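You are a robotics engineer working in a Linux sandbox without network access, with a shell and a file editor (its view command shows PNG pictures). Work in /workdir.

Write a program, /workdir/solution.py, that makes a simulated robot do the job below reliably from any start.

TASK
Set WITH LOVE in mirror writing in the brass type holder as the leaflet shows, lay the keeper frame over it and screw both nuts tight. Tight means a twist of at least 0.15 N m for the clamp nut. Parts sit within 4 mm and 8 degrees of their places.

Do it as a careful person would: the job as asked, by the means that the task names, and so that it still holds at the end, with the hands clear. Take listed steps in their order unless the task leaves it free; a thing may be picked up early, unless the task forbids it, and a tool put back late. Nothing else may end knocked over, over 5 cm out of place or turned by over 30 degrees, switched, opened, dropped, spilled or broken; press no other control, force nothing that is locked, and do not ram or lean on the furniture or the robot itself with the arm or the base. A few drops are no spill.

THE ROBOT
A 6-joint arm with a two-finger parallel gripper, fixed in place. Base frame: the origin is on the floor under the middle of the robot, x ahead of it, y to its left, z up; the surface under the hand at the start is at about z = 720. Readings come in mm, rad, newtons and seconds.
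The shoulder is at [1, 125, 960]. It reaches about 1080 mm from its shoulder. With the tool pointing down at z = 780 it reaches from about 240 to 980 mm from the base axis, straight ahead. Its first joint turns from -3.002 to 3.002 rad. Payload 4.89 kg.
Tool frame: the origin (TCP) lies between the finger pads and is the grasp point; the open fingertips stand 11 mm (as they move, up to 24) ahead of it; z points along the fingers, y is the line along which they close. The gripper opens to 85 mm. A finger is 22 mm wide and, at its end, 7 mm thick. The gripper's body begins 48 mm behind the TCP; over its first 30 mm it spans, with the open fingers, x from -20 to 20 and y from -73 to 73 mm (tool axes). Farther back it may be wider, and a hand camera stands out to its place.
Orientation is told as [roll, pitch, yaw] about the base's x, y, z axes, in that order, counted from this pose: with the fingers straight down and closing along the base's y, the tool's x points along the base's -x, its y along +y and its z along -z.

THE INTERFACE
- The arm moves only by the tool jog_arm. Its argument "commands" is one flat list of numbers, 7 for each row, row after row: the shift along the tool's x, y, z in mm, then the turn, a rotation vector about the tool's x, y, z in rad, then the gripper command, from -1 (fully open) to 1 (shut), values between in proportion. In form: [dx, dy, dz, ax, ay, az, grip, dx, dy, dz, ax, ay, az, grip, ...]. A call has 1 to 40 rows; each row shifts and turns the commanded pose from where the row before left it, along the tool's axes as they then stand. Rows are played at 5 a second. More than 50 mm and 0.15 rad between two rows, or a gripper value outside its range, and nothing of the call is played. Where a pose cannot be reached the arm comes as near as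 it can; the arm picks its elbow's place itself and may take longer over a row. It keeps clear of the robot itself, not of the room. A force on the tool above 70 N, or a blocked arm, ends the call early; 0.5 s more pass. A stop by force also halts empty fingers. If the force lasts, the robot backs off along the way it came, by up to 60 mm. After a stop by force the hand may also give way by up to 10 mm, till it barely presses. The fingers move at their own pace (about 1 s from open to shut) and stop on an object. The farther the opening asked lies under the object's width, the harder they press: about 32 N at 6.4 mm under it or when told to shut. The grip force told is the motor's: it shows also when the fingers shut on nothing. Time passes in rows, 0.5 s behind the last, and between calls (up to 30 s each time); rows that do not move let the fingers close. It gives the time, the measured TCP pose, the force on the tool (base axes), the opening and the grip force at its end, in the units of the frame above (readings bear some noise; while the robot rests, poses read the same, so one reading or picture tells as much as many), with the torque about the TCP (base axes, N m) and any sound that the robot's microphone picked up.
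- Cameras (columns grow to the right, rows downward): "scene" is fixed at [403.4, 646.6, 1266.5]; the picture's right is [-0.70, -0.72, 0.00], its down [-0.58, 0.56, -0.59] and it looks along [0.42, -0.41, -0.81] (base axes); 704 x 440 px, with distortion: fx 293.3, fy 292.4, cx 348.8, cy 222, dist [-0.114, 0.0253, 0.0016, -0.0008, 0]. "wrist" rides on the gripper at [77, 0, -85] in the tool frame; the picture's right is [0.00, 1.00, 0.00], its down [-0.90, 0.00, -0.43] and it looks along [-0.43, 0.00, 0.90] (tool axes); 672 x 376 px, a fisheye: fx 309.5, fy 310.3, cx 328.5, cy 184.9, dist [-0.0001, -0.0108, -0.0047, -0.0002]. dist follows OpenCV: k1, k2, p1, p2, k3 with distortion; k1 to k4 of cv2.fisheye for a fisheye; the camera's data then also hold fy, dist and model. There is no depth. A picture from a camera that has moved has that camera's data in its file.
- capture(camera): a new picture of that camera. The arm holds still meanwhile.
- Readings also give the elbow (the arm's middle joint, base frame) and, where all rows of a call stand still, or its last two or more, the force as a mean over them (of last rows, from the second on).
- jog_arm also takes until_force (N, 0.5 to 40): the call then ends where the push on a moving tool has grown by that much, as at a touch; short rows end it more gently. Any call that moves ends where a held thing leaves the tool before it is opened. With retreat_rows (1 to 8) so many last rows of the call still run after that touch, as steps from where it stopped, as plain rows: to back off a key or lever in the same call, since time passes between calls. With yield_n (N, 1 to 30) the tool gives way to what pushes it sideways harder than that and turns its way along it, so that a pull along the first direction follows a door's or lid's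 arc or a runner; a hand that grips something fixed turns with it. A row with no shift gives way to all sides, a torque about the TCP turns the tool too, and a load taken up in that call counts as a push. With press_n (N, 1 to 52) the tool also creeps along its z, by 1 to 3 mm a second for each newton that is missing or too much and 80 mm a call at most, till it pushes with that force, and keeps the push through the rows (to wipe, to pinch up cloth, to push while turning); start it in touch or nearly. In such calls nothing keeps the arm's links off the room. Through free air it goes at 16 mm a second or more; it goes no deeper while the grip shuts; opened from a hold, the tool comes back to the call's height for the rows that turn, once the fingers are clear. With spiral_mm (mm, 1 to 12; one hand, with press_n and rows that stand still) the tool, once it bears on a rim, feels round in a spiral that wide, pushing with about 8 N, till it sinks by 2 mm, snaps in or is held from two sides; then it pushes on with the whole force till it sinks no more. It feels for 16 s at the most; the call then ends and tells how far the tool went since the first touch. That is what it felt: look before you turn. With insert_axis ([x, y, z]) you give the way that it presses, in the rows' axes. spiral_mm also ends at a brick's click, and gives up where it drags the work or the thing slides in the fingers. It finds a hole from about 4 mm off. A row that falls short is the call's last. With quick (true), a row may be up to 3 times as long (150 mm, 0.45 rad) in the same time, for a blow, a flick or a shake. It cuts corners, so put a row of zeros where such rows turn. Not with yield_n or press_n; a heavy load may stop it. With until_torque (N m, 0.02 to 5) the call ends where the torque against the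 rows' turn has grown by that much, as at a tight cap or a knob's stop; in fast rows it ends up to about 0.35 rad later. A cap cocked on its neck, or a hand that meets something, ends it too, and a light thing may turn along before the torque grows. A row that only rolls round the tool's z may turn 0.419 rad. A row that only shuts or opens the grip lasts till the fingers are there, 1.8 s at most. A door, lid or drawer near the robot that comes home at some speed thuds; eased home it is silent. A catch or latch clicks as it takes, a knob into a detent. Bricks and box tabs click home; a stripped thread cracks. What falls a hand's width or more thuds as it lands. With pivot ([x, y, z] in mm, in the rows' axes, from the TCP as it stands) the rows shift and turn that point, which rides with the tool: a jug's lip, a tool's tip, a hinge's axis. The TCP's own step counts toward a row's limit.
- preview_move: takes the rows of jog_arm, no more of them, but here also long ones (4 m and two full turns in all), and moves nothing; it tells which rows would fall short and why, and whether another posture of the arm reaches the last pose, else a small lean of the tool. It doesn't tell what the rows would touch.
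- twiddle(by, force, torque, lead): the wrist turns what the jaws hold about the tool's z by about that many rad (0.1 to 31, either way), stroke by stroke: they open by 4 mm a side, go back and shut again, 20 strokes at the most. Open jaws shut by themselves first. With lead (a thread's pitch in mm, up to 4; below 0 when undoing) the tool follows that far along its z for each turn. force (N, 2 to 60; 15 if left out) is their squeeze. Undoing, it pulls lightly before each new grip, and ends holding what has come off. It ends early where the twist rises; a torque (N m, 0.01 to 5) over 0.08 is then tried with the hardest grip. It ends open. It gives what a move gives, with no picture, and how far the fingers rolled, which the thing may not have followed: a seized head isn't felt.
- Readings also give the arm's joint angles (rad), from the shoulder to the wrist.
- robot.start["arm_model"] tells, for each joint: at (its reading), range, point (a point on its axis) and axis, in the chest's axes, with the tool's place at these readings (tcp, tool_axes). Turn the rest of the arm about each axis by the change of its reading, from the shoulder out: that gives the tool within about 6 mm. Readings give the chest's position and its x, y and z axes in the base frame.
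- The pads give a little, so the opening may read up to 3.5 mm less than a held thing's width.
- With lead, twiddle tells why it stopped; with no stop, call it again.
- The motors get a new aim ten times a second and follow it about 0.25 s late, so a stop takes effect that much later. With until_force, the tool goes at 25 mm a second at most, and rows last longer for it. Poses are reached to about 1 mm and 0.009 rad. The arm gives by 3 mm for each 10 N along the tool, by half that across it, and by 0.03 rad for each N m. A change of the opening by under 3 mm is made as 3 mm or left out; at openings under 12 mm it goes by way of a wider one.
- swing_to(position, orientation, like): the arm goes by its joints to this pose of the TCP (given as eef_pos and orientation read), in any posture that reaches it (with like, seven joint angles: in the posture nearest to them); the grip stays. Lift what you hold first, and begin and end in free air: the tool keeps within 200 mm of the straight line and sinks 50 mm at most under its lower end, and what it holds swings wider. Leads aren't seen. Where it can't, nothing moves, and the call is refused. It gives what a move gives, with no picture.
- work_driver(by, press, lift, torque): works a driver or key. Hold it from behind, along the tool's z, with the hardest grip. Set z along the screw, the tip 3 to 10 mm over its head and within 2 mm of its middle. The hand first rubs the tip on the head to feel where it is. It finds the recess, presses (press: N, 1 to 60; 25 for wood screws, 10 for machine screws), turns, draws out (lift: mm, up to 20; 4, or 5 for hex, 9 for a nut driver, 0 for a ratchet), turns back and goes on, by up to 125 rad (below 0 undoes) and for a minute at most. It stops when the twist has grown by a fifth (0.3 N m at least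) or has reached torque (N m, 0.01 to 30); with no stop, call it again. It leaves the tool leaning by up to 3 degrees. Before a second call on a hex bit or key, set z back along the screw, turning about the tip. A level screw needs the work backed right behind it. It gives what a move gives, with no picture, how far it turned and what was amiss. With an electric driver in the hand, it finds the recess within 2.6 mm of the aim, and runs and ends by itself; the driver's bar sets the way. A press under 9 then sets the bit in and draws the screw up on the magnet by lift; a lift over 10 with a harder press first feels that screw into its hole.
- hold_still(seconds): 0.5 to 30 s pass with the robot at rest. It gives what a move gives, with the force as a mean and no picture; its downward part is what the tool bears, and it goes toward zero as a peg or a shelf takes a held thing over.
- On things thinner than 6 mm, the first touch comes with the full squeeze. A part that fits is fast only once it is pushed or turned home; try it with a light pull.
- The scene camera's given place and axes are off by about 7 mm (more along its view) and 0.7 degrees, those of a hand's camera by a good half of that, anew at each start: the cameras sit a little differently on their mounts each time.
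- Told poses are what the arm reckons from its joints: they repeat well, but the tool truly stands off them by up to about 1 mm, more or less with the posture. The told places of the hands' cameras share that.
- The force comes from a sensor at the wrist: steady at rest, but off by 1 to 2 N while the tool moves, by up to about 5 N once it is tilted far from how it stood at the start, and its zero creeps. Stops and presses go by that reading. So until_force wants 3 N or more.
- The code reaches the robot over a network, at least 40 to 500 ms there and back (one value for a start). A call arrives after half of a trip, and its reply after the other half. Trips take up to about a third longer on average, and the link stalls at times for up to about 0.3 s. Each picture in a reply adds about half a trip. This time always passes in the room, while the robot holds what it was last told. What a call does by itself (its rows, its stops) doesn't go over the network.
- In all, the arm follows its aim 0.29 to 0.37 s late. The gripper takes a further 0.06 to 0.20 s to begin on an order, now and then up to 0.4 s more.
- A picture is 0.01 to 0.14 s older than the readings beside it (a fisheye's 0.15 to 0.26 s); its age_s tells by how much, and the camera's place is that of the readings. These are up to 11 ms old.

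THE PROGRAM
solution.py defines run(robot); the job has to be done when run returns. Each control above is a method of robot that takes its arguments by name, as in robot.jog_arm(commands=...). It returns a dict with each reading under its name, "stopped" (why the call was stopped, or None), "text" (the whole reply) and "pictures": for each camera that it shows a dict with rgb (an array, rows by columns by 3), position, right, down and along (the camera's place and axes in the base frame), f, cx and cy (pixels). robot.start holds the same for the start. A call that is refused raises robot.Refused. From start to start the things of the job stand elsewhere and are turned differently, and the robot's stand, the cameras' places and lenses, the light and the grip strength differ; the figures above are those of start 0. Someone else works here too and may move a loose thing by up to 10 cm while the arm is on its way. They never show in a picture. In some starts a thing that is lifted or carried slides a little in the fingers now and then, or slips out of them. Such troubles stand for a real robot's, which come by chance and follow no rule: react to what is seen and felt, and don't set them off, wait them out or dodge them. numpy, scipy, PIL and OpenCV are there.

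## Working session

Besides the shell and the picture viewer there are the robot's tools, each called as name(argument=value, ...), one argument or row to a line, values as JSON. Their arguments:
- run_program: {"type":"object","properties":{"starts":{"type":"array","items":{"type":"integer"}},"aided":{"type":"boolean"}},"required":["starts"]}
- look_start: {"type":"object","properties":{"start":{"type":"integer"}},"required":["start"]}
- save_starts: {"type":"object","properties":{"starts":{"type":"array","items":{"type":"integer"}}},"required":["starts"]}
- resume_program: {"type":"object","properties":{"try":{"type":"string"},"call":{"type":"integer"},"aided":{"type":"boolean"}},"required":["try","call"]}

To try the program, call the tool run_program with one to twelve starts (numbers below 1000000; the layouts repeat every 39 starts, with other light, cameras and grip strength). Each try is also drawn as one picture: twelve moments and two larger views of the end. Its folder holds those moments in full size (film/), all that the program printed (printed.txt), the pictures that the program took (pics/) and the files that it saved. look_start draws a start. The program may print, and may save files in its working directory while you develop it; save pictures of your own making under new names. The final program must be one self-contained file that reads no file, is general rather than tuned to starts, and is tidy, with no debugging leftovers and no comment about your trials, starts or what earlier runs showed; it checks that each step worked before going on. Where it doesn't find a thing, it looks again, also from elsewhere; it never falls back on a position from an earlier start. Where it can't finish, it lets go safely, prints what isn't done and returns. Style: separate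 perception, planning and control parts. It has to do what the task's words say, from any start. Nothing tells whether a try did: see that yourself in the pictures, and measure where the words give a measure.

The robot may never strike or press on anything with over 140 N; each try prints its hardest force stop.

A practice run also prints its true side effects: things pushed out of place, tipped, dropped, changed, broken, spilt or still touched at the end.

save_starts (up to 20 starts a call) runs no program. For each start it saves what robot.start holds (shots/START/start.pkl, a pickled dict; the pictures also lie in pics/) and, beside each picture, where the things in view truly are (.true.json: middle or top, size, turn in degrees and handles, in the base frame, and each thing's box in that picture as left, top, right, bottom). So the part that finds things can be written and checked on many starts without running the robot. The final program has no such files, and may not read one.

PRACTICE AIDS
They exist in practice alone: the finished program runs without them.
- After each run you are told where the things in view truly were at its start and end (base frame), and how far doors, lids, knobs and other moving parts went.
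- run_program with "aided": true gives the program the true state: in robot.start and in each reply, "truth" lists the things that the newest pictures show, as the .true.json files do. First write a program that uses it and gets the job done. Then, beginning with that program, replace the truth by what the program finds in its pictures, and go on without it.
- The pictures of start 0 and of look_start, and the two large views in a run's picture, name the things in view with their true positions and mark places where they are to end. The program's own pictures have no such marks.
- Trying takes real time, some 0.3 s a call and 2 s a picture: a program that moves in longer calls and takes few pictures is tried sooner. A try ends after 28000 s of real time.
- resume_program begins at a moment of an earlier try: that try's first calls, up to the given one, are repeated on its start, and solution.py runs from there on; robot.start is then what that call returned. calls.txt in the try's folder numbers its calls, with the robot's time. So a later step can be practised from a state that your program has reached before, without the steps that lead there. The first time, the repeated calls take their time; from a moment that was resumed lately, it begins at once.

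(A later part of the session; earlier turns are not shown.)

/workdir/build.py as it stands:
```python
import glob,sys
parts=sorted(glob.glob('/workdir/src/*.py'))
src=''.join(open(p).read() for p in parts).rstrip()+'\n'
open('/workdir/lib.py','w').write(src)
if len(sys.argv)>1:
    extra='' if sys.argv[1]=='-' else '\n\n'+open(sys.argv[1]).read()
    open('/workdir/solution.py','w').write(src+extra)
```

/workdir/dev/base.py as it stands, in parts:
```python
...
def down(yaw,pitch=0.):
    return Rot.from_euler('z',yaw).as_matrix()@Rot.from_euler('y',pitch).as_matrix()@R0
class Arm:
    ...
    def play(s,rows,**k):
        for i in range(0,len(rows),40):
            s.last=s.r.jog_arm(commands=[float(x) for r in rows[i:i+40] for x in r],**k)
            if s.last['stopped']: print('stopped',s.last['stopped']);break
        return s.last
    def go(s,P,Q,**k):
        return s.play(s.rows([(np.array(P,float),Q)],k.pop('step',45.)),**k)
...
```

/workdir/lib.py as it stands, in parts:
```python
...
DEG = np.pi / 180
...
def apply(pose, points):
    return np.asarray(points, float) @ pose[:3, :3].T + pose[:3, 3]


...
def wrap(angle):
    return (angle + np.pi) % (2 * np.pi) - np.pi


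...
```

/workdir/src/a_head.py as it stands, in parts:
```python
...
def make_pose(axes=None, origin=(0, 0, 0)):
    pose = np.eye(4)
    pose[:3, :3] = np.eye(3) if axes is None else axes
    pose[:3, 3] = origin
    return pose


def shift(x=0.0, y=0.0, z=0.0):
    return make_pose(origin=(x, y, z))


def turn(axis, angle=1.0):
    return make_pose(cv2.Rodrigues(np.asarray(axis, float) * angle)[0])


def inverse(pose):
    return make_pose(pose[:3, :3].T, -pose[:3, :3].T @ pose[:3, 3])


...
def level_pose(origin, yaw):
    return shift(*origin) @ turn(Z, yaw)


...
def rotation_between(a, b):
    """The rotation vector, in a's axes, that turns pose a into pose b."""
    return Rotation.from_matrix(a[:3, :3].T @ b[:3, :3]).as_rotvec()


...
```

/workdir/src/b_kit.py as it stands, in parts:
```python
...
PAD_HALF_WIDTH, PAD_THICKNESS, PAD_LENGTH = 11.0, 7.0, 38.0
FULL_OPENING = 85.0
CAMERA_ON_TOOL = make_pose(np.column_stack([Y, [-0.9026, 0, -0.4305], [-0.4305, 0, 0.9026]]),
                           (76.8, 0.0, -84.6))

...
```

run_program(
  starts=[0],
)

```text
start 0: the program ran to its end; ended at 58 s after 60 calls; force stops 0; side effects: none; picture: runs/009_start0/film.png
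truly, at the start (base frame, mm): letter w slug middle [460.0, 489.0, 741.0], turned 92.0 degrees; letter i slug middle [612.0, 326.0, 741.0], turned 168.0 degrees; letter t slug middle [494.0, 383.0, 731.0], turned -32.0 degrees; letter h slug middle [327.0, 554.0, 728.0], turned -128.0 degrees; spacer slug middle [760.0, 322.0, 738.0], turned 11.0 degrees; letter l slug middle [573.0, 478.0, 741.0], turned -174.0 degrees; letter o slug middle [385.0, 540.0, 741.0], turned 53.0 degrees; letter v slug middle [533.0, 348.0, 731.0], turned 166.0 degrees; letter e slug middle [435.0, 521.0, 741.0], turned -46.0 degrees; keeper frame middle [675.0, 605.0, 742.0], turned -45.0 degrees; clamp nut middle [513.0, 711.0, 749.0], turned -45.0 degrees; clamp nut middle [781.0, 442.0, 749.0], turned -45.0 degrees; type holder middle [598.0, 527.0, 745.0], turned -45.0 degrees; type kit board middle [605.0, 534.0, 733.0], turned -45.0 degrees; letter n slug middle [484.0, 626.0, 741.0], turned -45.0 degrees; letter k slug middle [403.0, 615.0, 741.0], turned -45.0 degrees
truly, at the end (base frame, mm): letter w slug middle [460.0, 489.0, 741.0], turned 92.0 degrees; letter i slug middle [612.0, 326.0, 741.0], turned 168.0 degrees; letter t slug middle [494.0, 383.0, 731.0], turned -32.0 degrees; letter h slug middle [327.0, 554.0, 728.0], turned -128.0 degrees; letter l slug middle [573.0, 478.0, 741.0], turned -174.0 degrees; letter o slug middle [385.0, 540.0, 741.0], turned 53.0 degrees; letter v slug middle [533.0, 348.0, 731.0], turned 166.0 degrees; letter e slug middle [435.0, 521.0, 741.0], turned -46.0 degrees; keeper frame middle [675.0, 605.0, 742.0], turned -45.0 degrees; clamp nut middle [513.0, 711.0, 749.0], turned -45.0 degrees; clamp nut middle [781.0, 442.0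, 749.0], turned -45.0 degrees; type holder middle [598.0, 527.0, 745.0], turned -45.0 degrees; type kit board middle [605.0, 534.0, 733.0], turned -45.0 degrees; letter n slug middle [484.0, 626.0, 741.0], turned -45.0 degrees; letter k slug middle [403.0, 615.0, 741.0], turned -45.0 degrees; foil type leaflet middle [798.0, 722.0, 853.0], turned -45.0 degrees
2  1.41  1.4 ] 46.4 [0.4, 0.2, 0.1] [-0.02, 0.06, 0.0]
go [0, 0, 0] [0.1 0.8 0.1] [-2.83 -0.    1.4 ] 47.9 [0.1, -0.2, 0.0] [0.02, -0.03, 0.0]
   again [ 0.8 -0.5  0.5] [ 1.42 -1.41  1.4 ] 48.9 [0.2, 0.3, 0.3] [-0.02, -0.01, 0.0]
   again [-0.5 -0.4  0.8] [-0.01 -1.41 -7.6 ] 49.9 [0.1, 0.2, 0.2] [-0.03, 0.01, -0.01]
rz+2 [-0.5 -0.4  0.7] [-0.01 -1.41 -7.6 ] 50.8 [0.1, 0.1, 0.1] [-0.01, 0.01, -0.01]
rz+2 [-0.5 -0.4  0.8] [-0.01 -1.41 -7.6 ] 51.8 [0.2, 0.2, 0.0] [-0.02, 0.02, -0.01]
rz+2 [-0.5 -0.4  0.8] [-0.01 -1.41 -7.6 ] 52.7 [0.1, 0.3, 0.3] [-0.04, 0.0, -0.01]
rz+2 [-0.5 -0.4  0.8] [-0.01 -1.41 -7.6 ] 53.7 [0.3, 0.1, 0.5] [-0.01, 0.04, -0.01]
rz+2 [-0.5 -0.4  0.8] [ -0.02  -2.83 -15.6 ] 54.6 [-0.1, 0.1, 0.6] [0.0, -0.04, 0.0]
rz+2 [-0.5 -0.4  0.8] [ -0.02  -2.83 -15.6 ] 55.7 [0.1, -0.2, 0.2] [0.04, -0.01, 0.0]
rz+2 [-0.5 -0.4  0.8] [ -0.02  -2.83 -15.6 ] 56.6 [-0.2, 0.3, 0.2] [-0.03, -0.04, -0.01]
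rz+2 [-0.5 -0.4  0.7] [ -0.02  -2.83 -15.6 ] 57.6 [-0.1, 0.1, 0.4] [0.0, -0.03, 0.0]
t: 57.6
eef_pos: [596.5, 526.6, 800.7]
orientation: [0.002, -0.002, -0.801]
ft_force: [-0.1, 0.1, 0.4]
moment: [0.0, -0.03, 0.0]
grip_width: 85.1
gripper_force: 0.0
joint angles: [0.597, 0.812, 0.0, 1.325, 2.138, 1.571, 1.398]
elbow: [311.0, 179.0, 1253.1]
joints allow a turn about the tool's z of: [1.571, -4.363]
chest position: [-0.1, -0.1, 960.2]
chest axes: [[1.0, 0.0, 0.0], [0.0, 1.0, 0.0], [0.0, 0.0, 1.0]]
{'stopped': None, 'text': 'would fall short: row 1 (row 1: joint 3 at its end (1 is at the shoulder); short by 328.0 mm and 0.0 rad; no clear posture reaches the last pose from here)', 'would fall short': 'row 1 (row 1: joint 3 at its end (1 is at the shoulder); short by 328.0 mm and 0.0 rad; no clear posture reaches the last pose from here)', 'pictures': {}}
{'stopped': None, 'text': 'would fall short: row 1 (row 1: joint 3 at its end (1 is at the shoulder); short by 351.0 mm and 0.0 rad; no clear posture reaches the last pose from here)', 'would fall short': 'row 1 (row 1: joint 3 at its end (1 is at the shoulder); short by 351.0 mm and 0.0 rad; no clear posture reaches the last pose from here)', 'pictures': {}}
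{'stopped': None, 'text': 'would fall short: row 1 (row 1: joint 6 at its end (1 is at the shoulder); short by 1.0 mm and 3.334 rad; another posture of the arm reaches the last pose)', 'would fall short': 'row 1 (row 1: joint 6 at its end (1 is at the shoulder); short by 1.0 mm and 3.334 rad; another posture of the arm reaches the last pose)', 'pictures': {}}
```

```bash
cd /workdir && cat runs/009_start0/printed.txt | cut -c1-1500 | head -64
```

```text
{'at': [0.44436, 0.10943, 0.0, 1.62595, 1.73556, 1.57062, 0.44436], 'range': [[-2.96706, 2.96706], [-1.65806, 1.95477], [0.0, 0.0], [0.03491, 2.86234], [-1.15192, 4.76475], [-2.96706, 2.96706], [-3.05433, 3.05433]], 'point': [[60.0, 0.0, 0.0], [0.7, 124.6, 0.0], [0.7, 124.6, 0.0], [98.9, 26.3, 422.5], [448.0, 192.5, 358.2], [393.4, 307.2, 358.2], [483.7, 350.2, 258.3]], 'axis': [[0.0, 0.0, 1.0], [-0.4299, 0.9029, 0.0], [0.0, 0.0, 0.0], [-0.4299, 0.9029, 0.0], [0.4299, -0.9029, 0.0], [-0.9029, -0.4299, -0.0002], [0.0001, 0.0002, -1.0]], 'slides': [False, False, False, False, False, False, False], 'tcp': [483.8, 350.2, 116.2], 'tool_axes': [[-1.0, 0.0, -0.0001], [0.0, 1.0, 0.0002], [0.0001, 0.0002, -1.0]]}
{'stopped': None, 'text': 't: 0.0\neef_pos: [483.8, 350.2, 1076.1]\norientation: [0.0, 0.0, 0.0]\nft_force: [0.0, 0.0, 0.0]\nmoment: [0.0, 0.0, 0.0]\ngrip_width: 85.1\ngripper_force: 0.2\njoint angles: [0.445, 0.11, 0.0, 1.627, 1.735, 1.571, 0.445]\nelbow: [98.9, 26.0, 1382.0]\nchest position: [-0.1, -0.1, 960.2]\nchest axes: [[1.0, 0.0, 0.0], [0.0, 1.0, 0.0], [0.0, 0.0, 1.0]]', 't': 0.0, 'eef_pos': [483.8, 350.2, 1076.1], 'orientation': [0.0, 0.0, 0.0], 'ft_force': [0.0, 0.0, 0.0], 'moment': [0.0, 0.0, 0.0], 'grip_width': 85.1, 'gripper_force': 0.2, 'joint angles': [0.445, 0.11, 0.0, 1.627, 1.735, 1.571, 0.445], 'elbow':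 [98.9, 26.0, 1382.0], 'chest position': [-0.1, -0.1, 960.2], 'chest axes': [[1.0, 0.0, 0.0], [0.0, 1.0, 0.0], [0.0, 0.0, 1.0]]}
go [0.  0.1 0.4] [-2.12  4.95  1.4 ] 2.3 [-0.2, 0.2, 0.4] [-0.03, -0.04, 0.01]
zero [-0.1  0.   0.3] [-0.71  2.12  3.4 ] 3.3 [0.0, 0.1, 0.1] [-0.01, -0.02, -0.01]
zero [0.  0.  0.4] [-0.71  2.12  3.4 ] 4.2 [-0.1, -0.1, 0.3] [0.02, -0.03, -0.01]
zero [0.  0.  0.3] [-0.71  2.12  3.4 ] 5.2 [-0.2, 0.0, 0.2] [-0.01, -0.05, -0.02]
zero [0.  0.  0.3] [-0.71  2.12  3.4 ] 6.2 [0.1, -0.2, 0.1] [0.03, 0.0, -0.01]
x+.2 [0.  0.  0.3] [-0.71  2.12  3.4 ] 7.1 [-0.1, 0.2, -0.1] [-0.02, -0.03, -0.01]
x+.2 [0.  0.  0.3] [-0.71  2.12  3.4 ] 8.1 [0.0, 0.2, 0.2] [-0.02, -0.01, -0.02]
x+.2 [0.  0.  0.3] [-0.71  2.12  3.4 ] 9.0 [0.2, 0.0, 0.0] [0.01, 0.02, -0.02]
x+.2 [0.  0.  0.3] [-0.71  2.12  3.4 ] 10.0 [-0.1, 0.0, 0.1] [-0.01, -0.03, -0.01]
x+.2 [0.  0.  0.3] [-0.71  2.12  3.4 ] 10.9 [0.0, 0.1, -0.2] [-0.01, -0.02, -0.01]
x+.2 [1.4 0.2 0.2] [-0.71  2.12  3.4 ] 11.9 [-0.1, -0.3, 0.0] [0.04, -0.04, 0.0]
x+.2 [1.4 0.2 0.3] [-0.71  2.12  3.4 ] 12.8 [-0.2, -0.1, 0.0] [0.02, -0.05, -0.01]
x+.2 [1.3 0.2 0.3] [-0.71  2.12  3.4 ] 13.8 [-0.3, -0.3, 0.2] [0.05, -0.07, 0.0]
x-.2 [1.4 0.2 0.3] [-0.71  2.12  3.4 ] 14.8 [-0.1, -0.4, -0.1] [0.06, -0.04, -0.01]
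x-.2 [1.3 0.2 0.3] [-0.71  2.12  3.4 ] 15.7 [0.0, 0.3, 0.0] [-0.04, -0.03, -0.01]
x-.2 [1.4 0.2 0.3] [-0.71  2.12  3.4 ] 16.7 [0.1, -0.5, 0.6] [0.07, -0.02, -0.01]
x-.2 [-0.1  0.3  0.3] [-0.71  2.12  3.4 ] 17.6 [0.2, -0.3, 0.5] [0.05, 0.01, 0.0]
x-.2 [-0.1  0.2  0.2] [-0.71  2.12  3.4 ] 18.6 [0.3, -0.3, 0.2] [0.03, 0.03, 0.0]
x-.2 [-0.1  0.2  0.2] [-0.71  2.12  3.4 ] 19.5 [0.2, -0.3, 0.2] [0.03, 0.01, 0.0]
x-.2 [-0.1  0.2  0.2] [-0.71  2.12  3.4 ] 20.5 [0.2, -0.3, 0.0] [0.03, 0.02, 0.0]
x-.2 [-0.1  0.2  0.2] [-0.71  2.12  3.4 ] 21.4 [0.3, -0.1, 0.3] [0.01, 0.04, -0.02]
again [-0.1  0.2  0.2] [ 0.01  2.83 -5.6 ] 22.4 [0.1, 0.0, 0.3] [0.01, 0.0, 0.0]
again [-0.2  0.3  0.4] [ 0.02 -9.9   3.42] 23.3 [-0.1, 0.1, 0.5] [-0.01, -0.02, 0.01]
again [ 0.8 -0.6 -1. ] [-0.    4.24  1.4 ] 24.3 [0.6, 0.0, 0.1] [-0.01, 0.07, 0.0]
again [0.1 0.3 0.2] [ 0.    4.24 -1.6 ] 25.2 [0.1, -0.1, 0.2] [0.02, 0.0, -0.01]
go [30, 0, 0] [-0.6 -0.7  0. ] [-1.41 -4.24  0.4 ] 26.4 [-0.1, 0.0, 0.7] [-0.02, -0.03, 0.0]
   again [0.3 0.3 0.1] [-1.41 -4.24  0.4 ] 27.3 [-0.2, 0.0, 0.5] [-0.02, -0.04, 0.0]
   again [0.3 0.3 0.1] [4.95 2.12 0.39] 28.3 [0.0, -0.4, 0.0] [0.03, -0.01, 0.0]
go [0, 0, 0] [-0.4  0.  -0.3] [-0.71  4.95  0.4 ] 29.4 [0.7, -0.3, 0.1] [0.06, 0.07, 0.01]
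   again [-0.6  0.   0.2] [-1.41 -5.66  0.41] 30.4 [0.6, 0.2, 0.2] [-0.01, 0.05, -0.01]
   again [ 0.6 -0.1  0. ] [-1.42  5.66  0.41] 31.3 [0.1, 0.1, 0.5] [-0.03, 0.01, -0.01]
go [0, 30, 0] [-0.5  0.4  1. ] [ 4.95  0.71 -0.61] 32.3 [-0.1, -0.3, 0.1] [0.08, -0.05, -0.01]
   again [ 0.5 -0.2 -0.6] [-0.71 -6.36  0.41] 33.2 [-0.1, 0.0, 0.4] [0.01, -0.05, 0.0]
   again [ 0.6 -0.5  0.5] [-1.42  5.66  0.41] 34.2 [-0.1, -0.3, 0.3] [0.06, -0.01, -0.02]
go [0, 0, 0] [-1.4  0.3 -0.4] [ 0.68 -6.37 -8.59] 35.1 [-0.4, 0.1, 0.7] [-0.01, -0.06, 0.0]
   again [ 0.5 -0.1 -0.7] [-4.95  2.12  1.39] 36.1 [0.0, 0.0, 0.6] [0.0, -0.02, -0.02]
   again [ 0.7 -0.2  0.7] [7.07 2.83 1.39] 37.0 [0.2, -0.2, 0.0] [0.02, 0.0, -0.01]
go [0, 0, 30] [-0.6  0.6  0. ] [-1.42  1.41  1.4 ] 38.1 [0.6, 0.1, 0.1] [0.0, 0.05, -0.02]
   again [ 0.3 -0.3  0.1] [-1.42  1.41  1.4 ] 39.1 [0.4, -0.1, 0.2] [0.01, 0.04, 0.0]
   again [ 0.2 -0.2  0.1] [-1.42  1.41  1.4 ] 40.0 [0.3, 0.1, 0.3] [0.0, 0.03, 0.0]
go [0, 0, 0] [0.  0.6 0. ] [ 4.95 -4.95  1.4 ] 41.0 [0.1, -0.1, 0.5] [0.01, 0.0, 0.02]
   again [-0.7 -0.1 -0.3] [-1.41  1.42 -7.6 ] 41.9 [0.3, 0.2, 0.3] [-0.02, 0.04, 0.02]
   again [ 0.6 -0.1 -0.6] [-1.42  1.41  1.4 ] 42.9 [-0.2, 0.4, 0.4] [-0.05, -0.06, 0.0]
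go [-100, -100, 50] [-0.2 -0.4  0.7] [ 1.42 -1.41  1.4 ] 44.4 [-0.1, 0.3, 0.1] [-0.04, -0.02, 0.02]
   again [ 0.  -0.2 -0.5] [-1.42  1.41  1.4 ] 45.4 [0.6, 0.2, 0.1] [-0.02, 0.07, 0.0]
   again [ 0.  -0.2 -0.4] [-1.42  1.41  1.4 ] 46.4 [0.4, 0.2, 0.1] [-0.02, 0.06, 0.0]
go [0, 0, 0] [0.1 0.8 0.1] [-2.83 -0.    1.4 ] 47.9 [0.1, -0.2, 0.0] [0.02, -0.03, 0.0]
   again [ 0.8 -0.5  0.5] [ 1.42 -1.41  1.4 ] 48.9 [0.2, 0.3, 0.3] [-0.02, -0.01, 0.0]
   again [-0.5 -0.4  0.8] [-0.01 -1.41 -7.6 ] 49.9 [0.1, 0.2, 0.2] [-0.03, 0.01, -0.01]
rz+2 [-0.5 -0.4  0.7] [-0.01 -1.41 -7.6 ] 50.8 [0.1, 0.1, 0.1] [-0.01, 0.01, -0.01]
rz+2 [-0.5 -0.4  0.8] [-0.01 -1.41 -7.6 ] 51.8 [0.2, 0.2, 0.0] [-0.02, 0.02, -0.01]
rz+2 [-0.5 -0.4  0.8] [-0.01 -1.41 -7.6 ] 52.7 [0.1, 0.3, 0.3] [-0.04, 0.0, -0.01]
rz+2 [-0.5 -0.4  0.8] [-0.01 -1.41 -7.6 ] 53.7 [0.3, 0.1, 0.5] [-0.01, 0.04, -0.01]
rz+2 [-0.5 -0.4  0.8] [ -0.02  -2.83 -15.6 ] 54.6 [-0.1, 0.1, 0.6] [0.0, -0.04, 0.0]
rz+2 [-0.5 -0.4  0.8] [ -0.02  -2.83 -15.6 ] 55.7 [0.1, -0.2, 0.2] [0.04, -0.01, 0.0]
rz+2 [-0.5 -0.4  0.8] [ -0.02  -2.83 -15.6 ] 56.6 [-0.2, 0.3, 0.2] [-0.03, -0.04, -0.01]
rz+2 [-0.5 -0.4  0.7] [ -0.02  -2.83 -15.6 ] 57.6 [-0.1, 0.1, 0.4] [0.0, -0.03, 0.0]
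t: 57.6
eef_pos: [596.5, 526.6, 800.7]
orientation: [0.002, -0.002, -0.801]
ft_force: [-0.1, 0.1, 0.4]
moment: [0.0, -0.03, 0.0]
```

```bash
cd /workdir && cat > dev/t_fine.py <<'EOF'
def run(robot):
    np.set_printoptions(precision=2,suppress=True,linewidth=200)
    a=Arm(robot); log=[]
    P=np.array([597,527,800.])
    for yaw in(-np.pi/4,-0.3):
        Q=down(yaw)
        a.go(P,Q); a.play([[0,0,0,0,0,0,-1]]*2)
        for ax in range(6):
            p0,R0_=a.p,a.R
            st=0.25 if ax<3 else 0.003
            n=14 if ax<3 else 8
            c=0
            for sg in(1,-1):
                for i in range(n):
                    r=[0]*6+[-1]; r[ax]=sg*st; c+=sg*st
                    a.play([r])
                    print(ax,'%.3f'%c,'tool',R0_.T@(a.p-p0),1000*Rot.from_matrix(R0_.T@a.R).as_rotvec(),'base',a.p,a.last['orientation'],a.last['joint angles'])
EOF
cat dev/base.py dev/t_fine.py > solution.py
```

```text
(no output)
```

run_program(
  starts=[0],
)

```text
start 0: the program ran to its end; ended at 259 s after 268 calls; force stops 0; side effects: none; picture: runs/010_start0/film.png
truly, at the start (base frame, mm): letter w slug middle [460.0, 489.0, 741.0], turned 92.0 degrees; letter i slug middle [612.0, 326.0, 741.0], turned 168.0 degrees; letter t slug middle [494.0, 383.0, 731.0], turned -32.0 degrees; letter h slug middle [327.0, 554.0, 728.0], turned -128.0 degrees; spacer slug middle [760.0, 322.0, 738.0], turned 11.0 degrees; letter l slug middle [573.0, 478.0, 741.0], turned -174.0 degrees; letter o slug middle [385.0, 540.0, 741.0], turned 53.0 degrees; letter v slug middle [533.0, 348.0, 731.0], turned 166.0 degrees; letter e slug middle [435.0, 521.0, 741.0], turned -46.0 degrees; keeper frame middle [675.0, 605.0, 742.0],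 turned -45.0 degrees; clamp nut middle [513.0, 711.0, 749.0], turned -45.0 degrees; clamp nut middle [781.0, 442.0, 749.0], turned -45.0 degrees; type holder middle [598.0, 527.0, 745.0], turned -45.0 degrees; type kit board middle [605.0, 534.0, 733.0], turned -45.0 degrees; letter n slug middle [484.0, 626.0, 741.0], turned -45.0 degrees; letter k slug middle [403.0, 615.0, 741.0], turned -45.0 degrees
truly, at the end (base frame, mm): letter w slug middle [460.0, 489.0, 741.0], turned 92.0 degrees; letter i slug middle [612.0, 326.0, 741.0], turned 168.0 degrees; letter t slug middle [494.0, 383.0, 731.0], turned -32.0 degrees; letter h slug middle [327.0, 554.0, 728.0], turned -128.0 degrees; letter l slug middle [573.0, 478.0, 741.0], turned -174.0 degrees; letter o slug middle [385.0, 540.0, 741.0], turned 53.0 degrees; letter v slug middle [533.0, 348.0, 731.0], turned 166.0 degrees; letter e slug middle [435.0, 521.0, 741.0], turned -46.0 degrees; keeper frame middle [675.0, 605.0, 742.0], turned -45.0 degrees; clamp nut middle [513.0, 711.0, 749.0], turned -45.0 degrees; type holder middle [598.0, 527.0, 745.0], turned -45.0 degrees; type kit board middle [605.0, 534.0, 733.0], turned -45.0 degrees; letter n slug middle [484.0, 626.0, 741.0], turned -45.0 degrees; letter k slug middle [403.0, 615.0, 741.0], turned -45.0 degrees; foil type leaflet middle [798.0, 722.0, 853.0], turned -45.0 degrees
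19, 2.133, 1.569, 0.894]
4 0.003 tool [0. 0. 0.] [0. 0. 0.] base [597.  526.9 799.9] [0.0, 0.002, -0.297] [0.597, 0.815, 0.0, 1.319, 2.133, 1.569, 0.894]
4 0.000 tool [0. 0. 0.] [0. 0. 0.] base [597.  526.9 799.9] [0.0, 0.002, -0.297] [0.597, 0.815, 0.0, 1.319, 2.133, 1.569, 0.894]
5 0.003 tool [0. 0. 0.] [0. 0. 0.] base [597.  526.9 799.9] [0.0, 0.002, -0.297] [0.597, 0.815, 0.0, 1.319, 2.133, 1.569, 0.894]
5 0.006 tool [0. 0. 0.] [0. 0. 0.] base [597.  526.9 799.9] [0.0, 0.002, -0.297] [0.597, 0.815, 0.0, 1.319, 2.133, 1.569, 0.894]
5 0.009 tool [0. 0. 0.] [-0.02  0.    8.  ] base [597.  526.9 799.9] [0.0, 0.002, -0.305] [0.597, 0.815, 0.0, 1.319, 2.133, 1.569, 0.902]
5 0.012 tool [0. 0. 0.] [-0.02  0.    8.  ] base [597.  526.9 799.9] [0.0, 0.002, -0.305] [0.597, 0.815, 0.0, 1.319, 2.133, 1.569, 0.902]
5 0.015 tool [0. 0. 0.] [-0.02  0.    8.  ] base [597.  526.9 799.9] [0.0, 0.002, -0.305] [0.597, 0.815, 0.0, 1.319, 2.133, 1.569, 0.902]
5 0.018 tool [ 0.1  -0.03  0.  ] [-0.04 -0.   18.  ] base [596.9 526.9 799.9] [0.0, 0.002, -0.315] [0.597, 0.815, 0.0, 1.319, 2.133, 1.569, 0.911]
5 0.021 tool [0. 0. 0.] [-0.04 -0.   18.  ] base [597.  526.9 799.9] [0.0, 0.002, -0.315] [0.597, 0.815, 0.0, 1.319, 2.133, 1.569, 0.911]
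5 0.024 tool [ 0.1  -0.03  0.  ] [-0.04 -0.   18.  ] base [596.9 526.9 799.9] [0.0, 0.002, -0.315] [0.597, 0.815, 0.0, 1.319, 2.133, 1.569, 0.911]
5 0.021 tool [0. 0. 0.] [-0.04 -0.   18.  ] base [597.  526.9 799.9] [0.0, 0.002, -0.315] [0.597, 0.815, 0.0, 1.319, 2.133, 1.569, 0.911]
5 0.018 tool [0. 0. 0.] [-0.04 -0.   18.  ] base [597.  526.9 799.9] [0.0, 0.002, -0.315] [0.597, 0.815, 0.0, 1.319, 2.133, 1.569, 0.911]
5 0.015 tool [0. 0. 0.] [-0.04 -0.   18.  ] base [597.  526.9 799.9] [0.0, 0.002, -0.315] [0.597, 0.815, 0.0, 1.319, 2.133, 1.569, 0.911]
5 0.012 tool [0. 0. 0.] [-0.02  0.    8.  ] base [597.  526.9 799.9] [0.0, 0.002, -0.305] [0.597, 0.815, 0.0, 1.319, 2.133, 1.569, 0.902]
5 0.009 tool [ 0.1  -0.03  0.  ] [-0.02  0.    8.  ] base [596.9 526.9 799.9] [0.0, 0.002, -0.305] [0.597, 0.815, 0.0, 1.319, 2.133, 1.569, 0.902]
5 0.006 tool [0. 0. 0.] [-0.02  0.    8.  ] base [597.  526.9 799.9] [0.0, 0.002, -0.305] [0.597, 0.815, 0.0, 1.319, 2.133, 1.569, 0.902]
5 0.003 tool [ 0.1  -0.03  0.  ] [0. 0. 0.] base [596.9 526.9 799.9] [0.0, 0.002, -0.297] [0.597, 0.815, 0.0, 1.319, 2.133, 1.569, 0.894]
5 0.000 tool [ 0.1  -0.03  0.  ] [0. 0. 0.] base [596.9 526.9 799.9] [0.0, 0.002, -0.297] [0.597, 0.815, 0.0, 1.319, 2.133, 1.569, 0.894]
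```

```bash
cd /workdir && python3 - <<'EOF'
import re
prev=None
for l in open('runs/010_start0/printed.txt'):
    m=re.match(r'(\d) (\S+) tool \[(.*?)\] \[(.*?)\] base \[(.*?)\] (\[.*?\])',l)
    if not m: continue
    t=[float(x) for x in (m[3]+' '+m[4]).split()]
    if prev is None or prev[0]!=m[1] or max(abs(a-b) for a,b in zip(t,prev[1]))>0.3:
        print(m[1],m[2],t,m[5],m[6])
    prev=(m[1],t)
EOF
```

```text
0 0.250 [0.0, 0.0, 0.0, 0.0, 0.0, 0.0] 597.  527.  800.4 [-0.002, 0.001, -0.782]
0 1.000 [1.2, 0.08, 0.3, 0.0, 0.0, 0.0] 596.2 527.9 800.1 [-0.002, 0.001, -0.782]
0 2.250 [2.12, 0.01, 0.2, 0.0, 0.0, 0.0] 595.5 528.5 800.2 [-0.002, 0.001, -0.782]
0 3.500 [3.25, 0.01, 0.2, 0.0, 0.0, 0.0] 594.7 529.3 800.2 [-0.002, 0.001, -0.782]
0 3.000 [2.12, -0.13, 0.2, 0.0, 0.0, 0.0] 595.4 528.4 800.2 [-0.002, 0.001, -0.782]
0 1.750 [1.06, 0.22, 0.3, 0.0, 0.0, 0.0] 596.4 527.9 800.1 [-0.002, 0.001, -0.782]
0 0.500 [0.07, 0.07, 0.4, 0.0, 0.0, 0.0] 597.  527.1 800.  [-0.002, 0.001, -0.782]
1 0.250 [0.0, 0.0, 0.0, 0.0, 0.0, 0.0] 597.  527.2 800.  [-0.002, 0.001, -0.782]
1 1.000 [0.07, 0.78, 0.2, 0.0, 0.0, 0.0] 597.5 527.8 799.8 [-0.002, 0.001, -0.782]
1 2.250 [0.13, 2.12, -0.0, 0.0, 0.0, 0.0] 598.4 528.8 800.  [-0.002, 0.001, -0.782]
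1 3.500 [0.2, 2.9, -0.01, 0.0, 0.0, 0.0] 598.9 529.4 800.  [-0.002, 0.001, -0.782]
1 2.750 [-0.08, 1.91, -0.1, 0.0, 0.0, 0.0] 598.4 528.5 800.1 [-0.002, 0.001, -0.782]
1 1.500 [-0.14, 0.71, -0.0, 0.0, 0.0, 0.0] 597.6 527.6 800.  [-0.002, 0.001, -0.782]
1 0.250 [0.07, -0.07, 0.1, 0.0, 0.0, 0.0] 596.9 527.2 799.9 [-0.002, 0.001, -0.782]
2 0.250 [0.0, -0.0, -0.1, 0.0, 0.0, 0.0] 596.9 527.2 799.9 [-0.002, 0.001, -0.782]
2 1.250 [0.07, -0.07, 0.8, 0.0, 0.0, 0.0] 596.8 527.2 799.  [-0.002, 0.001, -0.782]
2 2.500 [0.28, -0.14, 1.8, 0.0, 0.0, 0.0] 596.6 527.3 798.  [-0.002, 0.001, -0.782]
2 1.750 [0.21, -0.07, 0.5, 0.0, 0.0, 0.0] 596.7 527.3 799.3 [-0.002, 0.001, -0.782]
2 0.500 [0.28, 0.14, -0.3, 0.0, 0.0, 0.0] 596.8 527.5 800.1 [-0.002, 0.001, -0.782]
3 0.003 [0.0, 0.0, 0.0, 0.0, 0.0, 0.0] 596.8 527.5 800.  [-0.002, 0.001, -0.782]
3 0.009 [0.0, 0.0, 0.0, 8.0, 1.0, -0.01] 596.8 527.5 800.  [-0.01, 0.002, -0.782]
3 0.018 [0.07, 0.21, -0.2, 17.0, 1.0, -0.01] 596.9 527.7 800.2 [-0.019, 0.002, -0.782]
3 0.012 [0.07, 0.07, -0.0, 9.0, 0.0, -0.0] 596.8 527.6 800.  [-0.011, 0.001, -0.782]
3 0.003 [0.07, -0.07, -0.1, -0.0, 1.0, -0.0] 596.7 527.5 800.1 [-0.002, 0.002, -0.782]
4 0.003 [0.0, 0.0, 0.0, 0.0, 0.0, 0.0] 596.7 527.5 800.1 [-0.002, 0.002, -0.782]
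4 0.009 [-0.14, -0.0, 0.1, 0.0, 8.0, -0.02] 596.8 527.4 800.  [-0.002, 0.01, -0.782]
4 0.018 [-0.35, 0.07, -0.0, -0.08, 17.02, 7.97] 597.  527.3 800.1 [-0.002, 0.019, -0.79]
4 0.012 [0.07, 0.07, -0.0, 0.0, 8.0, -0.02] 596.7 527.6 800.1 [-0.002, 0.01, -0.782]
4 0.003 [0.14, 0.0, 0.0, 0.0, 0.0, 0.0] 596.6 527.6 800.1 [-0.002, 0.002, -0.782]
5 0.003 [0.0, 0.0, 0.0, -0.02, 0.02, 9.0] 596.7 527.5 800.1 [-0.002, 0.002, -0.791]
5 0.012 [-0.0, 0.0, 0.1, -0.04, 0.04, 18.0] 596.7 527.5 800.  [-0.002, 0.002, -0.8]
5 0.021 [0.07, 0.07, 0.1, -0.05, 0.05, 26.0] 596.7 527.6 800.  [-0.002, 0.002, -0.808]
5 0.015 [0.14, 0.0, 0.1, -0.04, 0.04, 18.0] 596.6 527.6 800.  [-0.002, 0.002, -0.8]
5 0.006 [0.07, 0.07, 0.1, -0.01, -0.98, 9.0] 596.7 527.6 800.  [-0.002, 0.001, -0.791]
0 0.250 [0.0, 0.0, 0.0, 0.0, 0.0, 0.0] 597.4 526.5 800.  [0.0, 0.002, -0.297]
0 1.000 [1.49, -0.25, 0.0, 0.0, 0.0, 0.0] 595.9 526.7 800.  [0.0, 0.002, -0.297]
0 2.500 [2.34, 0.12, 0.1, 0.0, 0.0, 0.0] 595.2 527.3 799.9 [0.0, 0.002, -0.297]
0 2.000 [1.21, -0.16, -0.1, 0.0, 0.0, 0.0] 596.2 526.7 800.1 [0.0, 0.002, -0.297]
0 0.500 [0.59, -0.81, 0.0, 0.0, 0.0, 0.0] 596.6 525.9 800.  [0.0, 0.002, -0.297]
0 0.000 [0.18, 0.26, 0.0, 0.0, 0.0, 0.0] 597.3 526.8 800.  [0.0, 0.002, -0.297]
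1 0.250 [-0.12, -0.07, -0.1, 0.0, 0.0, 0.0] 597.4 526.7 800.1 [0.0, 0.002, -0.297]
1 1.500 [-0.46, 0.87, 0.1, 0.0, 0.0, 0.0] 598.  527.5 799.9 [0.0, 0.002, -0.297]
1 2.500 [0.41, 1.34, 0.1, 0.0, 0.0, 0.0] 597.3 528.2 799.9 [0.0, 0.002, -0.297]
1 2.750 [-0.09, 2.43, 0.2, 0.0, 0.0, 0.0] 598.1 529.1 799.8 [0.0, 0.002, -0.297]
1 2.250 [0.51, 1.31, 0.1, 0.0, 0.0, 0.0] 597.2 528.2 799.9 [0.0, 0.002, -0.297]
1 1.500 [-0.53, 1.0, -0.0, 0.0, 0.0, 0.0] 598.1 527.6 800.  [0.0, 0.002, -0.297]
1 0.750 [0.06, 0.19, 0.0, 0.0, 0.0, 0.0] 597.3 527.  800.  [0.0, 0.002, -0.297]
2 0.250 [0.0, 0.0, 0.0, 0.0, 0.0, 0.0] 597.3 527.  799.9 [0.0, 0.002, -0.297]
2 1.250 [0.13, -0.25, 1.1, 0.0, 0.0, 0.0] 597.1 526.8 798.8 [0.0, 0.002, -0.297]
2 2.500 [-0.16, -0.16, 2.0, 0.0, 0.0, 0.0] 597.4 526.8 797.9 [0.0, 0.002, -0.297]
2 2.000 [0.04, -0.22, 1.0, 0.0, 0.0, 0.0] 597.2 526.8 798.9 [0.0, 0.002, -0.297]
2 0.750 [0.16, -0.15, -0.1, 0.0, 0.0, 0.0] 597.1 526.9 800.  [0.0, 0.002, -0.297]
3 0.003 [0.0, 0.0, 0.0, 0.0, 0.0, 0.0] 597.1 526.9 799.9 [0.0, 0.002, -0.297]
3 0.009 [0.1, -0.03, 0.0, 5.0, -7.0, -0.98] 597.  526.9 799.9 [-0.005, -0.005, -0.296]
3 0.012 [0.12, 0.07, 0.1, 12.0, -4.0, 0.02] 597.  527.  799.8 [-0.012, -0.002, -0.297]
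3 0.021 [0.06, 0.19, 0.0, 21.0, 0.0, 0.0] 597.1 527.1 799.9 [-0.021, 0.002, -0.297]
3 0.024 [0.06, 0.19, 0.1, 19.0, 0.0, 0.0] 597.1 527.1 799.8 [-0.019, 0.002, -0.297]
3 0.015 [0.03, 0.1, 0.1, 12.0, -4.0, 0.02] 597.1 527.  799.8 [-0.012, -0.002, -0.297]
3 0.006 [0.1, -0.03, -0.1, 5.0, -7.0, 0.02] 597.  526.9 800.  [-0.005, -0.005, -0.297]
3 0.000 [0.1, -0.03, 0.0, 0.0, 0.0, 0.0] 597.  526.9 799.9 [0.0, 0.002, -0.297]
4 0.003 [0.0, 0.0, 0.0, 0.0, 0.0, 0.0] 597.  526.9 799.9 [0.0, 0.002, -0.297]
4 0.009 [-0.13, -0.07, 0.1, -2.99, 6.0, -0.99] 597.1 526.8 799.8 [0.003, 0.008, -0.296]
4 0.012 [-0.03, -0.1, -0.0, -2.99, 8.0, -0.99] 597.  526.8 799.9 [0.003, 0.01, -0.296]
4 0.021 [-0.25, -0.13, 0.1, -0.0, 19.0, 0.0] 597.2 526.7 799.8 [0.0, 0.021, -0.297]
4 0.015 [0.0, 0.0, -0.1, -3.0, 8.0, 0.01] 597.  526.9 800.  [0.003, 0.01, -0.297]
4 0.006 [0.1, -0.03, 0.0, 0.0, 0.0, 0.0] 596.9 526.9 799.9 [0.0, 0.002, -0.297]
5 0.003 [0.0, 0.0, 0.0, 0.0, 0.0, 0.0] 597.  526.9 799.9 [0.0, 0.002, -0.297]
5 0.009 [0.0, 0.0, 0.0, -0.02, 0.0, 8.0] 597.  526.9 799.9 [0.0, 0.002, -0.305]
5 0.018 [0.1, -0.03, 0.0, -0.04, -0.0, 18.0] 596.9 526.9 799.9 [0.0, 0.002, -0.315]
5 0.012 [0.0, 0.0, 0.0, -0.02, 0.0, 8.0] 597.  526.9 799.9 [0.0, 0.002, -0.305]
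5 0.003 [0.1, -0.03, 0.0, 0.0, 0.0, 0.0] 596.9 526.9 799.9 [0.0, 0.002, -0.297]
```

```bash
cd /workdir
cat > src/f_control.py <<'EOF'


# ======================================================================================
# Control: the arm, its grip and its sense of touch
# ======================================================================================

class Trouble(Exception):
    """A step did not go as planned."""


class Arm:
    """Moves the tool by poses in the base frame. The aim is the pose that was commanded last."""
    ROW_SHIFT, ROW_TURN, CALL_ROWS = 45.0, 0.14, 40
    SLACK = 0.75

    def __init__(self, robot):
        self.robot, self.grip, self.rest_force, self.rest_moment = robot, -1.0, np.zeros(3), np.zeros(3)
        self._read(robot.start)
        self.aim = self.pose

    def _read(self, reply):
        self.reply = reply
        self.pose = make_pose(Rotation.from_euler("xyz", reply["orientation"]).as_matrix(),
                              reply["eef_pos"]) @ FINGERS_DOWN
        self.force = np.array(reply.get("mean force", reply["ft_force"]), float) - self.rest_force
        self.moment = np.array(reply["moment"], float) - self.rest_moment
        self.opening, self.squeeze = reply["grip_width"], reply["gripper_force"]
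        self.joints = np.array(reply["joint angles"], float)

    def _rows(self, way, pace):
        rows, here = [], self.aim
        for goal in way:
            travel, twist = goal[:3, 3] - here[:3, 3], rotation_between(here, goal)
            count = int(np.ceil(max(np.linalg.norm(travel) / pace, np.linalg.norm(twist) / self.ROW_TURN, 0.5)))
            for _ in range(count):
                rows.append([*(travel @ here[:3, :3] / count), *(twist / count), self.grip])
                here = shift(*travel / count) @ here @ turn(twist / count)
        return rows

    def _play(self, rows, **options):
        """Plays rows. Returns why they were stopped, or None."""
        for first in range(0, len(rows), self.CALL_ROWS):
            batch = rows[first:first + self.CALL_ROWS]
            self._read(self.robot.jog_arm(commands=[float(v) for row in batch for v in row], **options))
            if self.reply["stopped"] or "press_n" in options:
                self.aim = self.pose
                return self.reply["stopped"]
            for row in batch:
                self.aim = self.aim @ shift(*row[:3]) @ turn(row[3:6])
        return None

    def _still(self, count):
        return [[0, 0, 0, 0, 0, 0, self.grip]] * count

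    def move(self, *way, pace=ROW_SHIFT):
        """Goes through free air, by way of the given poses."""
        stopped = self._play(self._rows(way, pace) + self._still(1))
        if stopped or np.linalg.norm(self.pose[:3, 3] - way[-1][:3, 3]) > 5:
            self.aim = self.pose
            raise Trouble(f"the arm did not get through ({stopped})")

    def tare(self):
        self._play(self._still(3))
        self.rest_force, self.rest_moment = self.rest_force + self.force, self.rest_moment + self.moment
        self.force, self.moment = np.zeros(3), np.zeros(3)

    def feel(self, goal, force=4.0, pace=2.0):
        """Goes toward a pose till it meets something. Returns whether it did."""
        return bool(self._play(self._rows([goal], pace), until_force=force))

    def open_to(self, opening):
        self.grip = float(np.clip(1 - 2 * opening / FULL_OPENING, -1, 1))
        self._play(self._still(1))
EOF
python3 - <<'EOF'
import re
p='/workdir/src/b_kit.py'
s=open(p).read()
s=s.replace("FULL_OPENING = 85.0\n","FULL_OPENING = 85.0\nFINGERS_DOWN = make_pose(np.diag([-1.0, 1.0, -1.0]))\n")
open(p,'w').write(s)
EOF
cat > dev/t_place.py <<'EOF'
def run(robot):
    np.set_printoptions(precision=2,suppress=True,linewidth=200)
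    a=Arm(robot)
    H=level_pose((597.4,527.3,743.2),-0.783)
    def show(tag):
        q=inverse(H)@a.pose
        print(tag,q[:3,3],1000*Rotation.from_matrix((q@FINGERS_DOWN)[:3,:3]).as_rotvec(),'aim',(inverse(H)@a.aim)[:3,3],'F',a.force@H[:3,:3],'M',a.moment@H[:3,:3],a.opening,a.squeeze,a.reply['stopped'],a.reply['t'])
    S=level_pose((460,489,730),92*DEG)
    G=shift(0,0,7+24.2)@turn(Z,np.pi)@FINGERS_DOWN
    a.move(shift(z=60)@S@G)
    a.open_to(32); show('open')
    a.move(S@G,pace=15); show('down')
    a.open_to(0); show('shut'); print(a.reply['text'])
    a.move(shift(z=50)@S@G); show('up')
    robot.capture(camera='wrist')
    a.move(H@shift(20,0,30)@G)
    a.tare()
    robot.capture(camera='wrist')
    for y in np.arange(-3.5,3.6,1.17):
        a.move(H@shift(20,y,4)@G,pace=10); show('over %.1f'%y)
        a.feel(H@shift(20,y,-8)@G); show('   felt')
        a._play(a._still(3)); show('   still')
        robot.capture(camera='wrist')
        a.move(shift(z=9)@a.aim,pace=10)
EOF
python3 build.py dev/t_place.py
```

```text
(no output)
```

run_program(
  starts=[0],
)

```text
start 0: the program crashed; ended at 12 s after 7 calls; force stops 0; side effects: ft w is still touched; picture: runs/011_start0/film.png
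truly, at the start (base frame, mm): letter w slug middle [460.0, 489.0, 741.0], turned 92.0 degrees; letter i slug middle [612.0, 326.0, 741.0], turned 168.0 degrees; letter t slug middle [494.0, 383.0, 731.0], turned -32.0 degrees; letter h slug middle [327.0, 554.0, 728.0], turned -128.0 degrees; spacer slug middle [760.0, 322.0, 738.0], turned 11.0 degrees; letter l slug middle [573.0, 478.0, 741.0], turned -174.0 degrees; letter o slug middle [385.0, 540.0, 741.0], turned 53.0 degrees; letter v slug middle [533.0, 348.0, 731.0], turned 166.0 degrees; letter e slug middle [435.0, 521.0, 741.0], turned -46.0 degrees; keeper frame middle [675.0, 605.0, 742.0], turned -45.0 degrees; clamp nut middle [513.0, 711.0, 749.0], turned -45.0 degrees; clamp nut middle [781.0, 442.0, 749.0], turned -45.0 degrees; type holder middle [598.0, 527.0, 745.0], turned -45.0 degrees; type kit board middle [605.0, 534.0, 733.0], turned -45.0 degrees; letter n slug middle [484.0, 626.0, 741.0], turned -45.0 degrees; letter k slug middle [403.0, 615.0, 741.0], turned -45.0 degrees
truly, at the end (base frame, mm): letter w slug middle [519.0, 497.0, 788.0], turned 41.0 degrees; letter i slug middle [612.0, 326.0, 741.0], turned 169.0 degrees; letter t slug middle [494.0, 383.0, 731.0], turned -32.0 degrees; letter h slug middle [327.0, 554.0, 728.0], turned -128.0 degrees; spacer slug middle [760.0, 322.0, 738.0], turned 11.0 degrees; letter l slug middle [573.0, 478.0, 741.0], turned -174.0 degrees; letter o slug middle [385.0, 540.0, 741.0], turned 54.0 degrees; letter v slug middle [533.0, 348.0, 731.0], turned 166.0 degrees; letter e slug middle [435.0, 521.0, 741.0], turned -46.0 degrees; keeper frame middle [675.0, 605.0, 742.0], turned -45.0 degrees; clamp nut middle [513.0, 711.0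, 749.0], turned -45.0 degrees; clamp nut middle [781.0, 442.0, 749.0], turned -45.0 degrees; type holder middle [598.0, 527.0, 745.0], turned -45.0 degrees; type kit board middle [605.0, 534.0, 733.0], turned -45.0 degrees; letter n slug middle [484.0, 626.0, 741.0], turned -45.0 degrees; letter k slug middle [403.0, 615.0, 741.0], turned -45.0 degrees
open [ -70.8  -124.63   78.3 ] [   0.18    3.23 -755.  ] aim [ -70.37 -124.07   78.  ] F [ 0.42 -0.2   0.35] M [0.01 0.07 0.03] 31.6 0.0 None 4.8
down [ -70.8  -124.07   17.9 ] [   0.18    3.23 -755.  ] aim [ -70.37 -124.07   18.  ] F [0.21 0.07 0.5 ] M [-0.01  0.03  0.01] 31.6 0.1 None 6.8
shut [ -70.8  -124.07   18.2 ] [   0.18    3.23 -755.  ] aim [ -70.37 -124.07   18.  ] F [0.11 0.01 0.74] M [-0.02 -0.01  0.01] 19.9 31.3 None 8.2
t: 8.2
eef_pos: [459.7, 489.3, 761.4]
orientation: [-0.001, 0.003, -1.538]
ft_force: [0.1, 0.2, 0.9]
mean force: [0.08, -0.07, 0.74]
moment: [-0.02, 0.01, 0.01]
grip_width: 19.9
gripper_force: 31.3
joint angles: [0.67, 0.653, 0.0, 1.768, 2.421, 1.567, 2.208]
elbow: [257.9, 165.9, 1298.0]
joints allow a turn about the tool's z of: [0.698, -5.236]
chest position: [-0.1, -0.1, 960.2]
chest axes: [[1.0, 0.0, 0.0], [0.0, 1.0, 0.0], [0.0, 0.0, 1.0]]
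up [ -70.87 -124.42   67.5 ] [   0.18    3.23 -755.  ] aim [ -70.37 -124.07   68.  ] F [ 0.14  0.28 -1.1 ] M [-0.02  0.02 -0.02] 19.9 31.9 None 9.5
Traceback (most recent call last):
  File "solution.py", line 677, in run
    a.move(H@shift(20,0,30)@G)
    ~~~~~~^^^^^^^^^^^^^^^^^^^^
  File "solution.py", line 646, in move
    raise Trouble(f"the arm did not get through ({stopped})")
<run_path>.Trouble: the arm did not get through (None)
```

```bash
cd /workdir && cat > src/e_plan.py <<'EOF'


# ======================================================================================
# Planning: what the arm reaches, and how parts are taken and turned
# ======================================================================================

class Kinematics:
    """The arm's own model of its joints."""

    def __init__(self, start):
        model = start["arm_model"]
        self.home, self.limits = np.array(model["at"]), np.array(model["range"])
        self.points, self.axes = np.array(model["point"]), np.array(model["axis"])
        self.chest = make_pose(np.transpose(start["chest axes"]), start["chest position"])
        self.tool = make_pose(np.transpose(model["tool_axes"]), model["tcp"])

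    def forward(self, joints):
        """The tool's pose, and its shift and turn for a turn of each joint."""
        link, points, axes = self.chest, [], []
        for point, axis, angle in zip(self.points, self.axes, joints - self.home):
            points.append(apply(link, point))
            axes.append(link[:3, :3] @ axis)
            link = link @ shift(*point) @ turn(axis, angle) @ shift(*-point)
        tool = link @ self.tool
        return tool, np.hstack([np.cross(axes, tool[:3, 3] - points), axes]).T

    def solve(self, pose, margin=0.06):
        """The joint angles for a pose in the arm's usual posture, or None if it is out of reach."""
        joints, scale = self.home.copy(), np.array([1, 1, 1, 300, 300, 300.0])
        for _ in range(40):
            tool, slopes = self.forward(joints)
            roll = (inverse(tool) @ pose)[:2, :2]
            joints[-1] = wrap(joints[-1] + np.arctan2(roll[1, 0] - roll[0, 1], roll[0, 0] + roll[1, 1]))
            tool, slopes = self.forward(joints)
            miss = scale * np.concatenate([pose[:3, 3] - tool[:3, 3],
                                           tool[:3, :3] @ rotation_between(tool, pose)])
            if np.linalg.norm(miss) < 1.0:
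                movable = self.limits[:, 1] > self.limits[:, 0]
                room = np.minimum(joints - self.limits[:, 0], self.limits[:, 1] - joints)
                return joints if room[movable].min() > margin and room[3] > 3 * margin else None
            step = np.linalg.lstsq(scale[:, None] * slopes, miss, rcond=1e-4)[0]
            joints = joints + step * min(1.0, 0.4 / np.abs(step).max())
        return None

    def reaches(self, *poses):
        return all(self.solve(pose) is not None for pose in poses)

    def route(self, start, goal):
        """Poses on a straight line that turn the tool the way round that the wrist allows."""
        first, last = self.solve(start, margin=-0.1), self.solve(goal, margin=0.0)
        if first is None or last is None or abs(last[-1] - first[-1]) < 2.0:
            return [goal]
        return [make_pose(self.forward(first + part * (last - first))[0][:3, :3],
                          start[:3, 3] + part * (goal[:3, 3] - start[:3, 3]))
                for part in (0.25, 0.5, 0.75)] + [goal]
EOF
python3 - <<'EOF'
p='/workdir/src/f_control.py'
s=open(p).read()
s=s.replace("""        self._read(robot.start)
        self.aim = self.pose
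""","""        self.kinematics = Kinematics(robot.start)
        self._read(robot.start)
        self.aim = self.pose
""")
s=s.replace("""        stopped = self._play(self._rows(way, pace) + self._still(1))
""","""        route = [step for start, goal in zip([self.aim, *way], way) for step in self.kinematics.route(start, goal)]
        stopped = self._play(self._rows(route, pace) + self._still(1))
""")
open(p,'w').write(s)
EOF
python3 build.py dev/t_place.py && python3 - <<'EOF'
import pickle,time
from lib import *
np.set_printoptions(precision=2,suppress=True,linewidth=200)
st=pickle.load(open('shots/13/start.pkl','rb'))
K=Kinematics(st)
for e in pickle.load(open('runs/006_start13/data.pkl','rb')):
    t=time.time(); j=K.solve(make_pose(e['R'],e['p']),margin=-0.1); print(j,np.array(e['j']),'%.3f'%(time.time()-t))
EOF
```

```text
[ 0.5   1.1  -0.    0.09  0.83  1.65 -0.13] [ 0.5   1.12  0.    0.05  0.81  1.65 -0.13] 0.012
[ 0.5   1.17  0.    0.09  0.89  1.65 -0.16] [ 0.5   1.18  0.    0.07  0.88  1.65 -0.16] 0.004
[ 0.49  0.9  -0.    1.07  1.96  1.58 -0.3 ] [ 0.48  0.9   0.    1.07  1.97  1.58 -0.3 ] 0.003
[0.49 0.91 0.   1.06 1.96 1.57 1.28] [0.49 0.91 0.   1.06 1.96 1.57 1.28] 0.003
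[ 0.48  0.91 -0.    1.04  1.95  1.57 -1.87] [ 0.48  0.91  0.    1.04  1.95  1.57 -1.87] 0.003
[ 0.81  0.91 -0.    0.91  1.6   1.57  0.02] [0.81 0.92 0.   0.91 1.6  1.57 0.02] 0.003
[ 0.65  0.88 -0.    0.98  1.64  1.6  -0.13] [ 0.65  0.88  0.    0.98  1.64  1.59 -0.13] 0.003
[ 0.49  0.9   0.    0.94  1.63  1.63 -0.29] [ 0.49  0.9   0.    0.94  1.62  1.63 -0.29] 0.003
[ 0.34  0.99  0.    0.77  1.56  1.67 -0.43] [ 0.35  0.99  0.    0.77  1.56  1.67 -0.43] 0.003
[ 0.21  1.16 -0.    0.43  1.41  1.69 -0.56] [ 0.21  1.17  0.    0.42  1.41  1.69 -0.56] 0.003
[ 0.15  0.84 -0.    1.26  2.09  1.57  1.11] [0.15 0.84 0.   1.26 2.09 1.57 1.11] 0.002
[ 0.16  0.83 -0.    1.26  2.1   1.57 -0.62] [ 0.16  0.84  0.    1.26  2.1   1.57 -0.62] 0.003
[ 0.16  0.82  0.    1.28  2.11  1.57 -2.37] [ 0.16  0.83  0.    1.28  2.11  1.57 -2.37] 0.002
[ 0.66  0.6  -0.    1.72  2.31  1.58  1.62] [0.67 0.6  0.   1.72 2.31 1.58 1.62] 0.002
[ 0.67  0.6   0.    1.7   2.31  1.57 -0.12] [ 0.67  0.61  0.    1.71  2.31  1.57 -0.12] 0.002
[ 0.67  0.6   0.    1.72  2.31  1.57 -1.86] [ 0.67  0.6   0.    1.72  2.31  1.57 -1.86] 0.002
[0.05 0.89 0.   1.15 2.04 1.58 1.01] [0.05 0.9  0.   1.15 2.04 1.58 1.  ] 0.003
[ 0.05  0.89 -0.    1.16  2.05  1.57 -0.73] [ 0.05  0.89  0.    1.16  2.05  1.57 -0.73] 0.003
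[ 0.05  0.88  0.    1.18  2.06  1.57 -2.48] [ 0.05  0.88  0.    1.18  2.06  1.57 -2.48] 0.002
```

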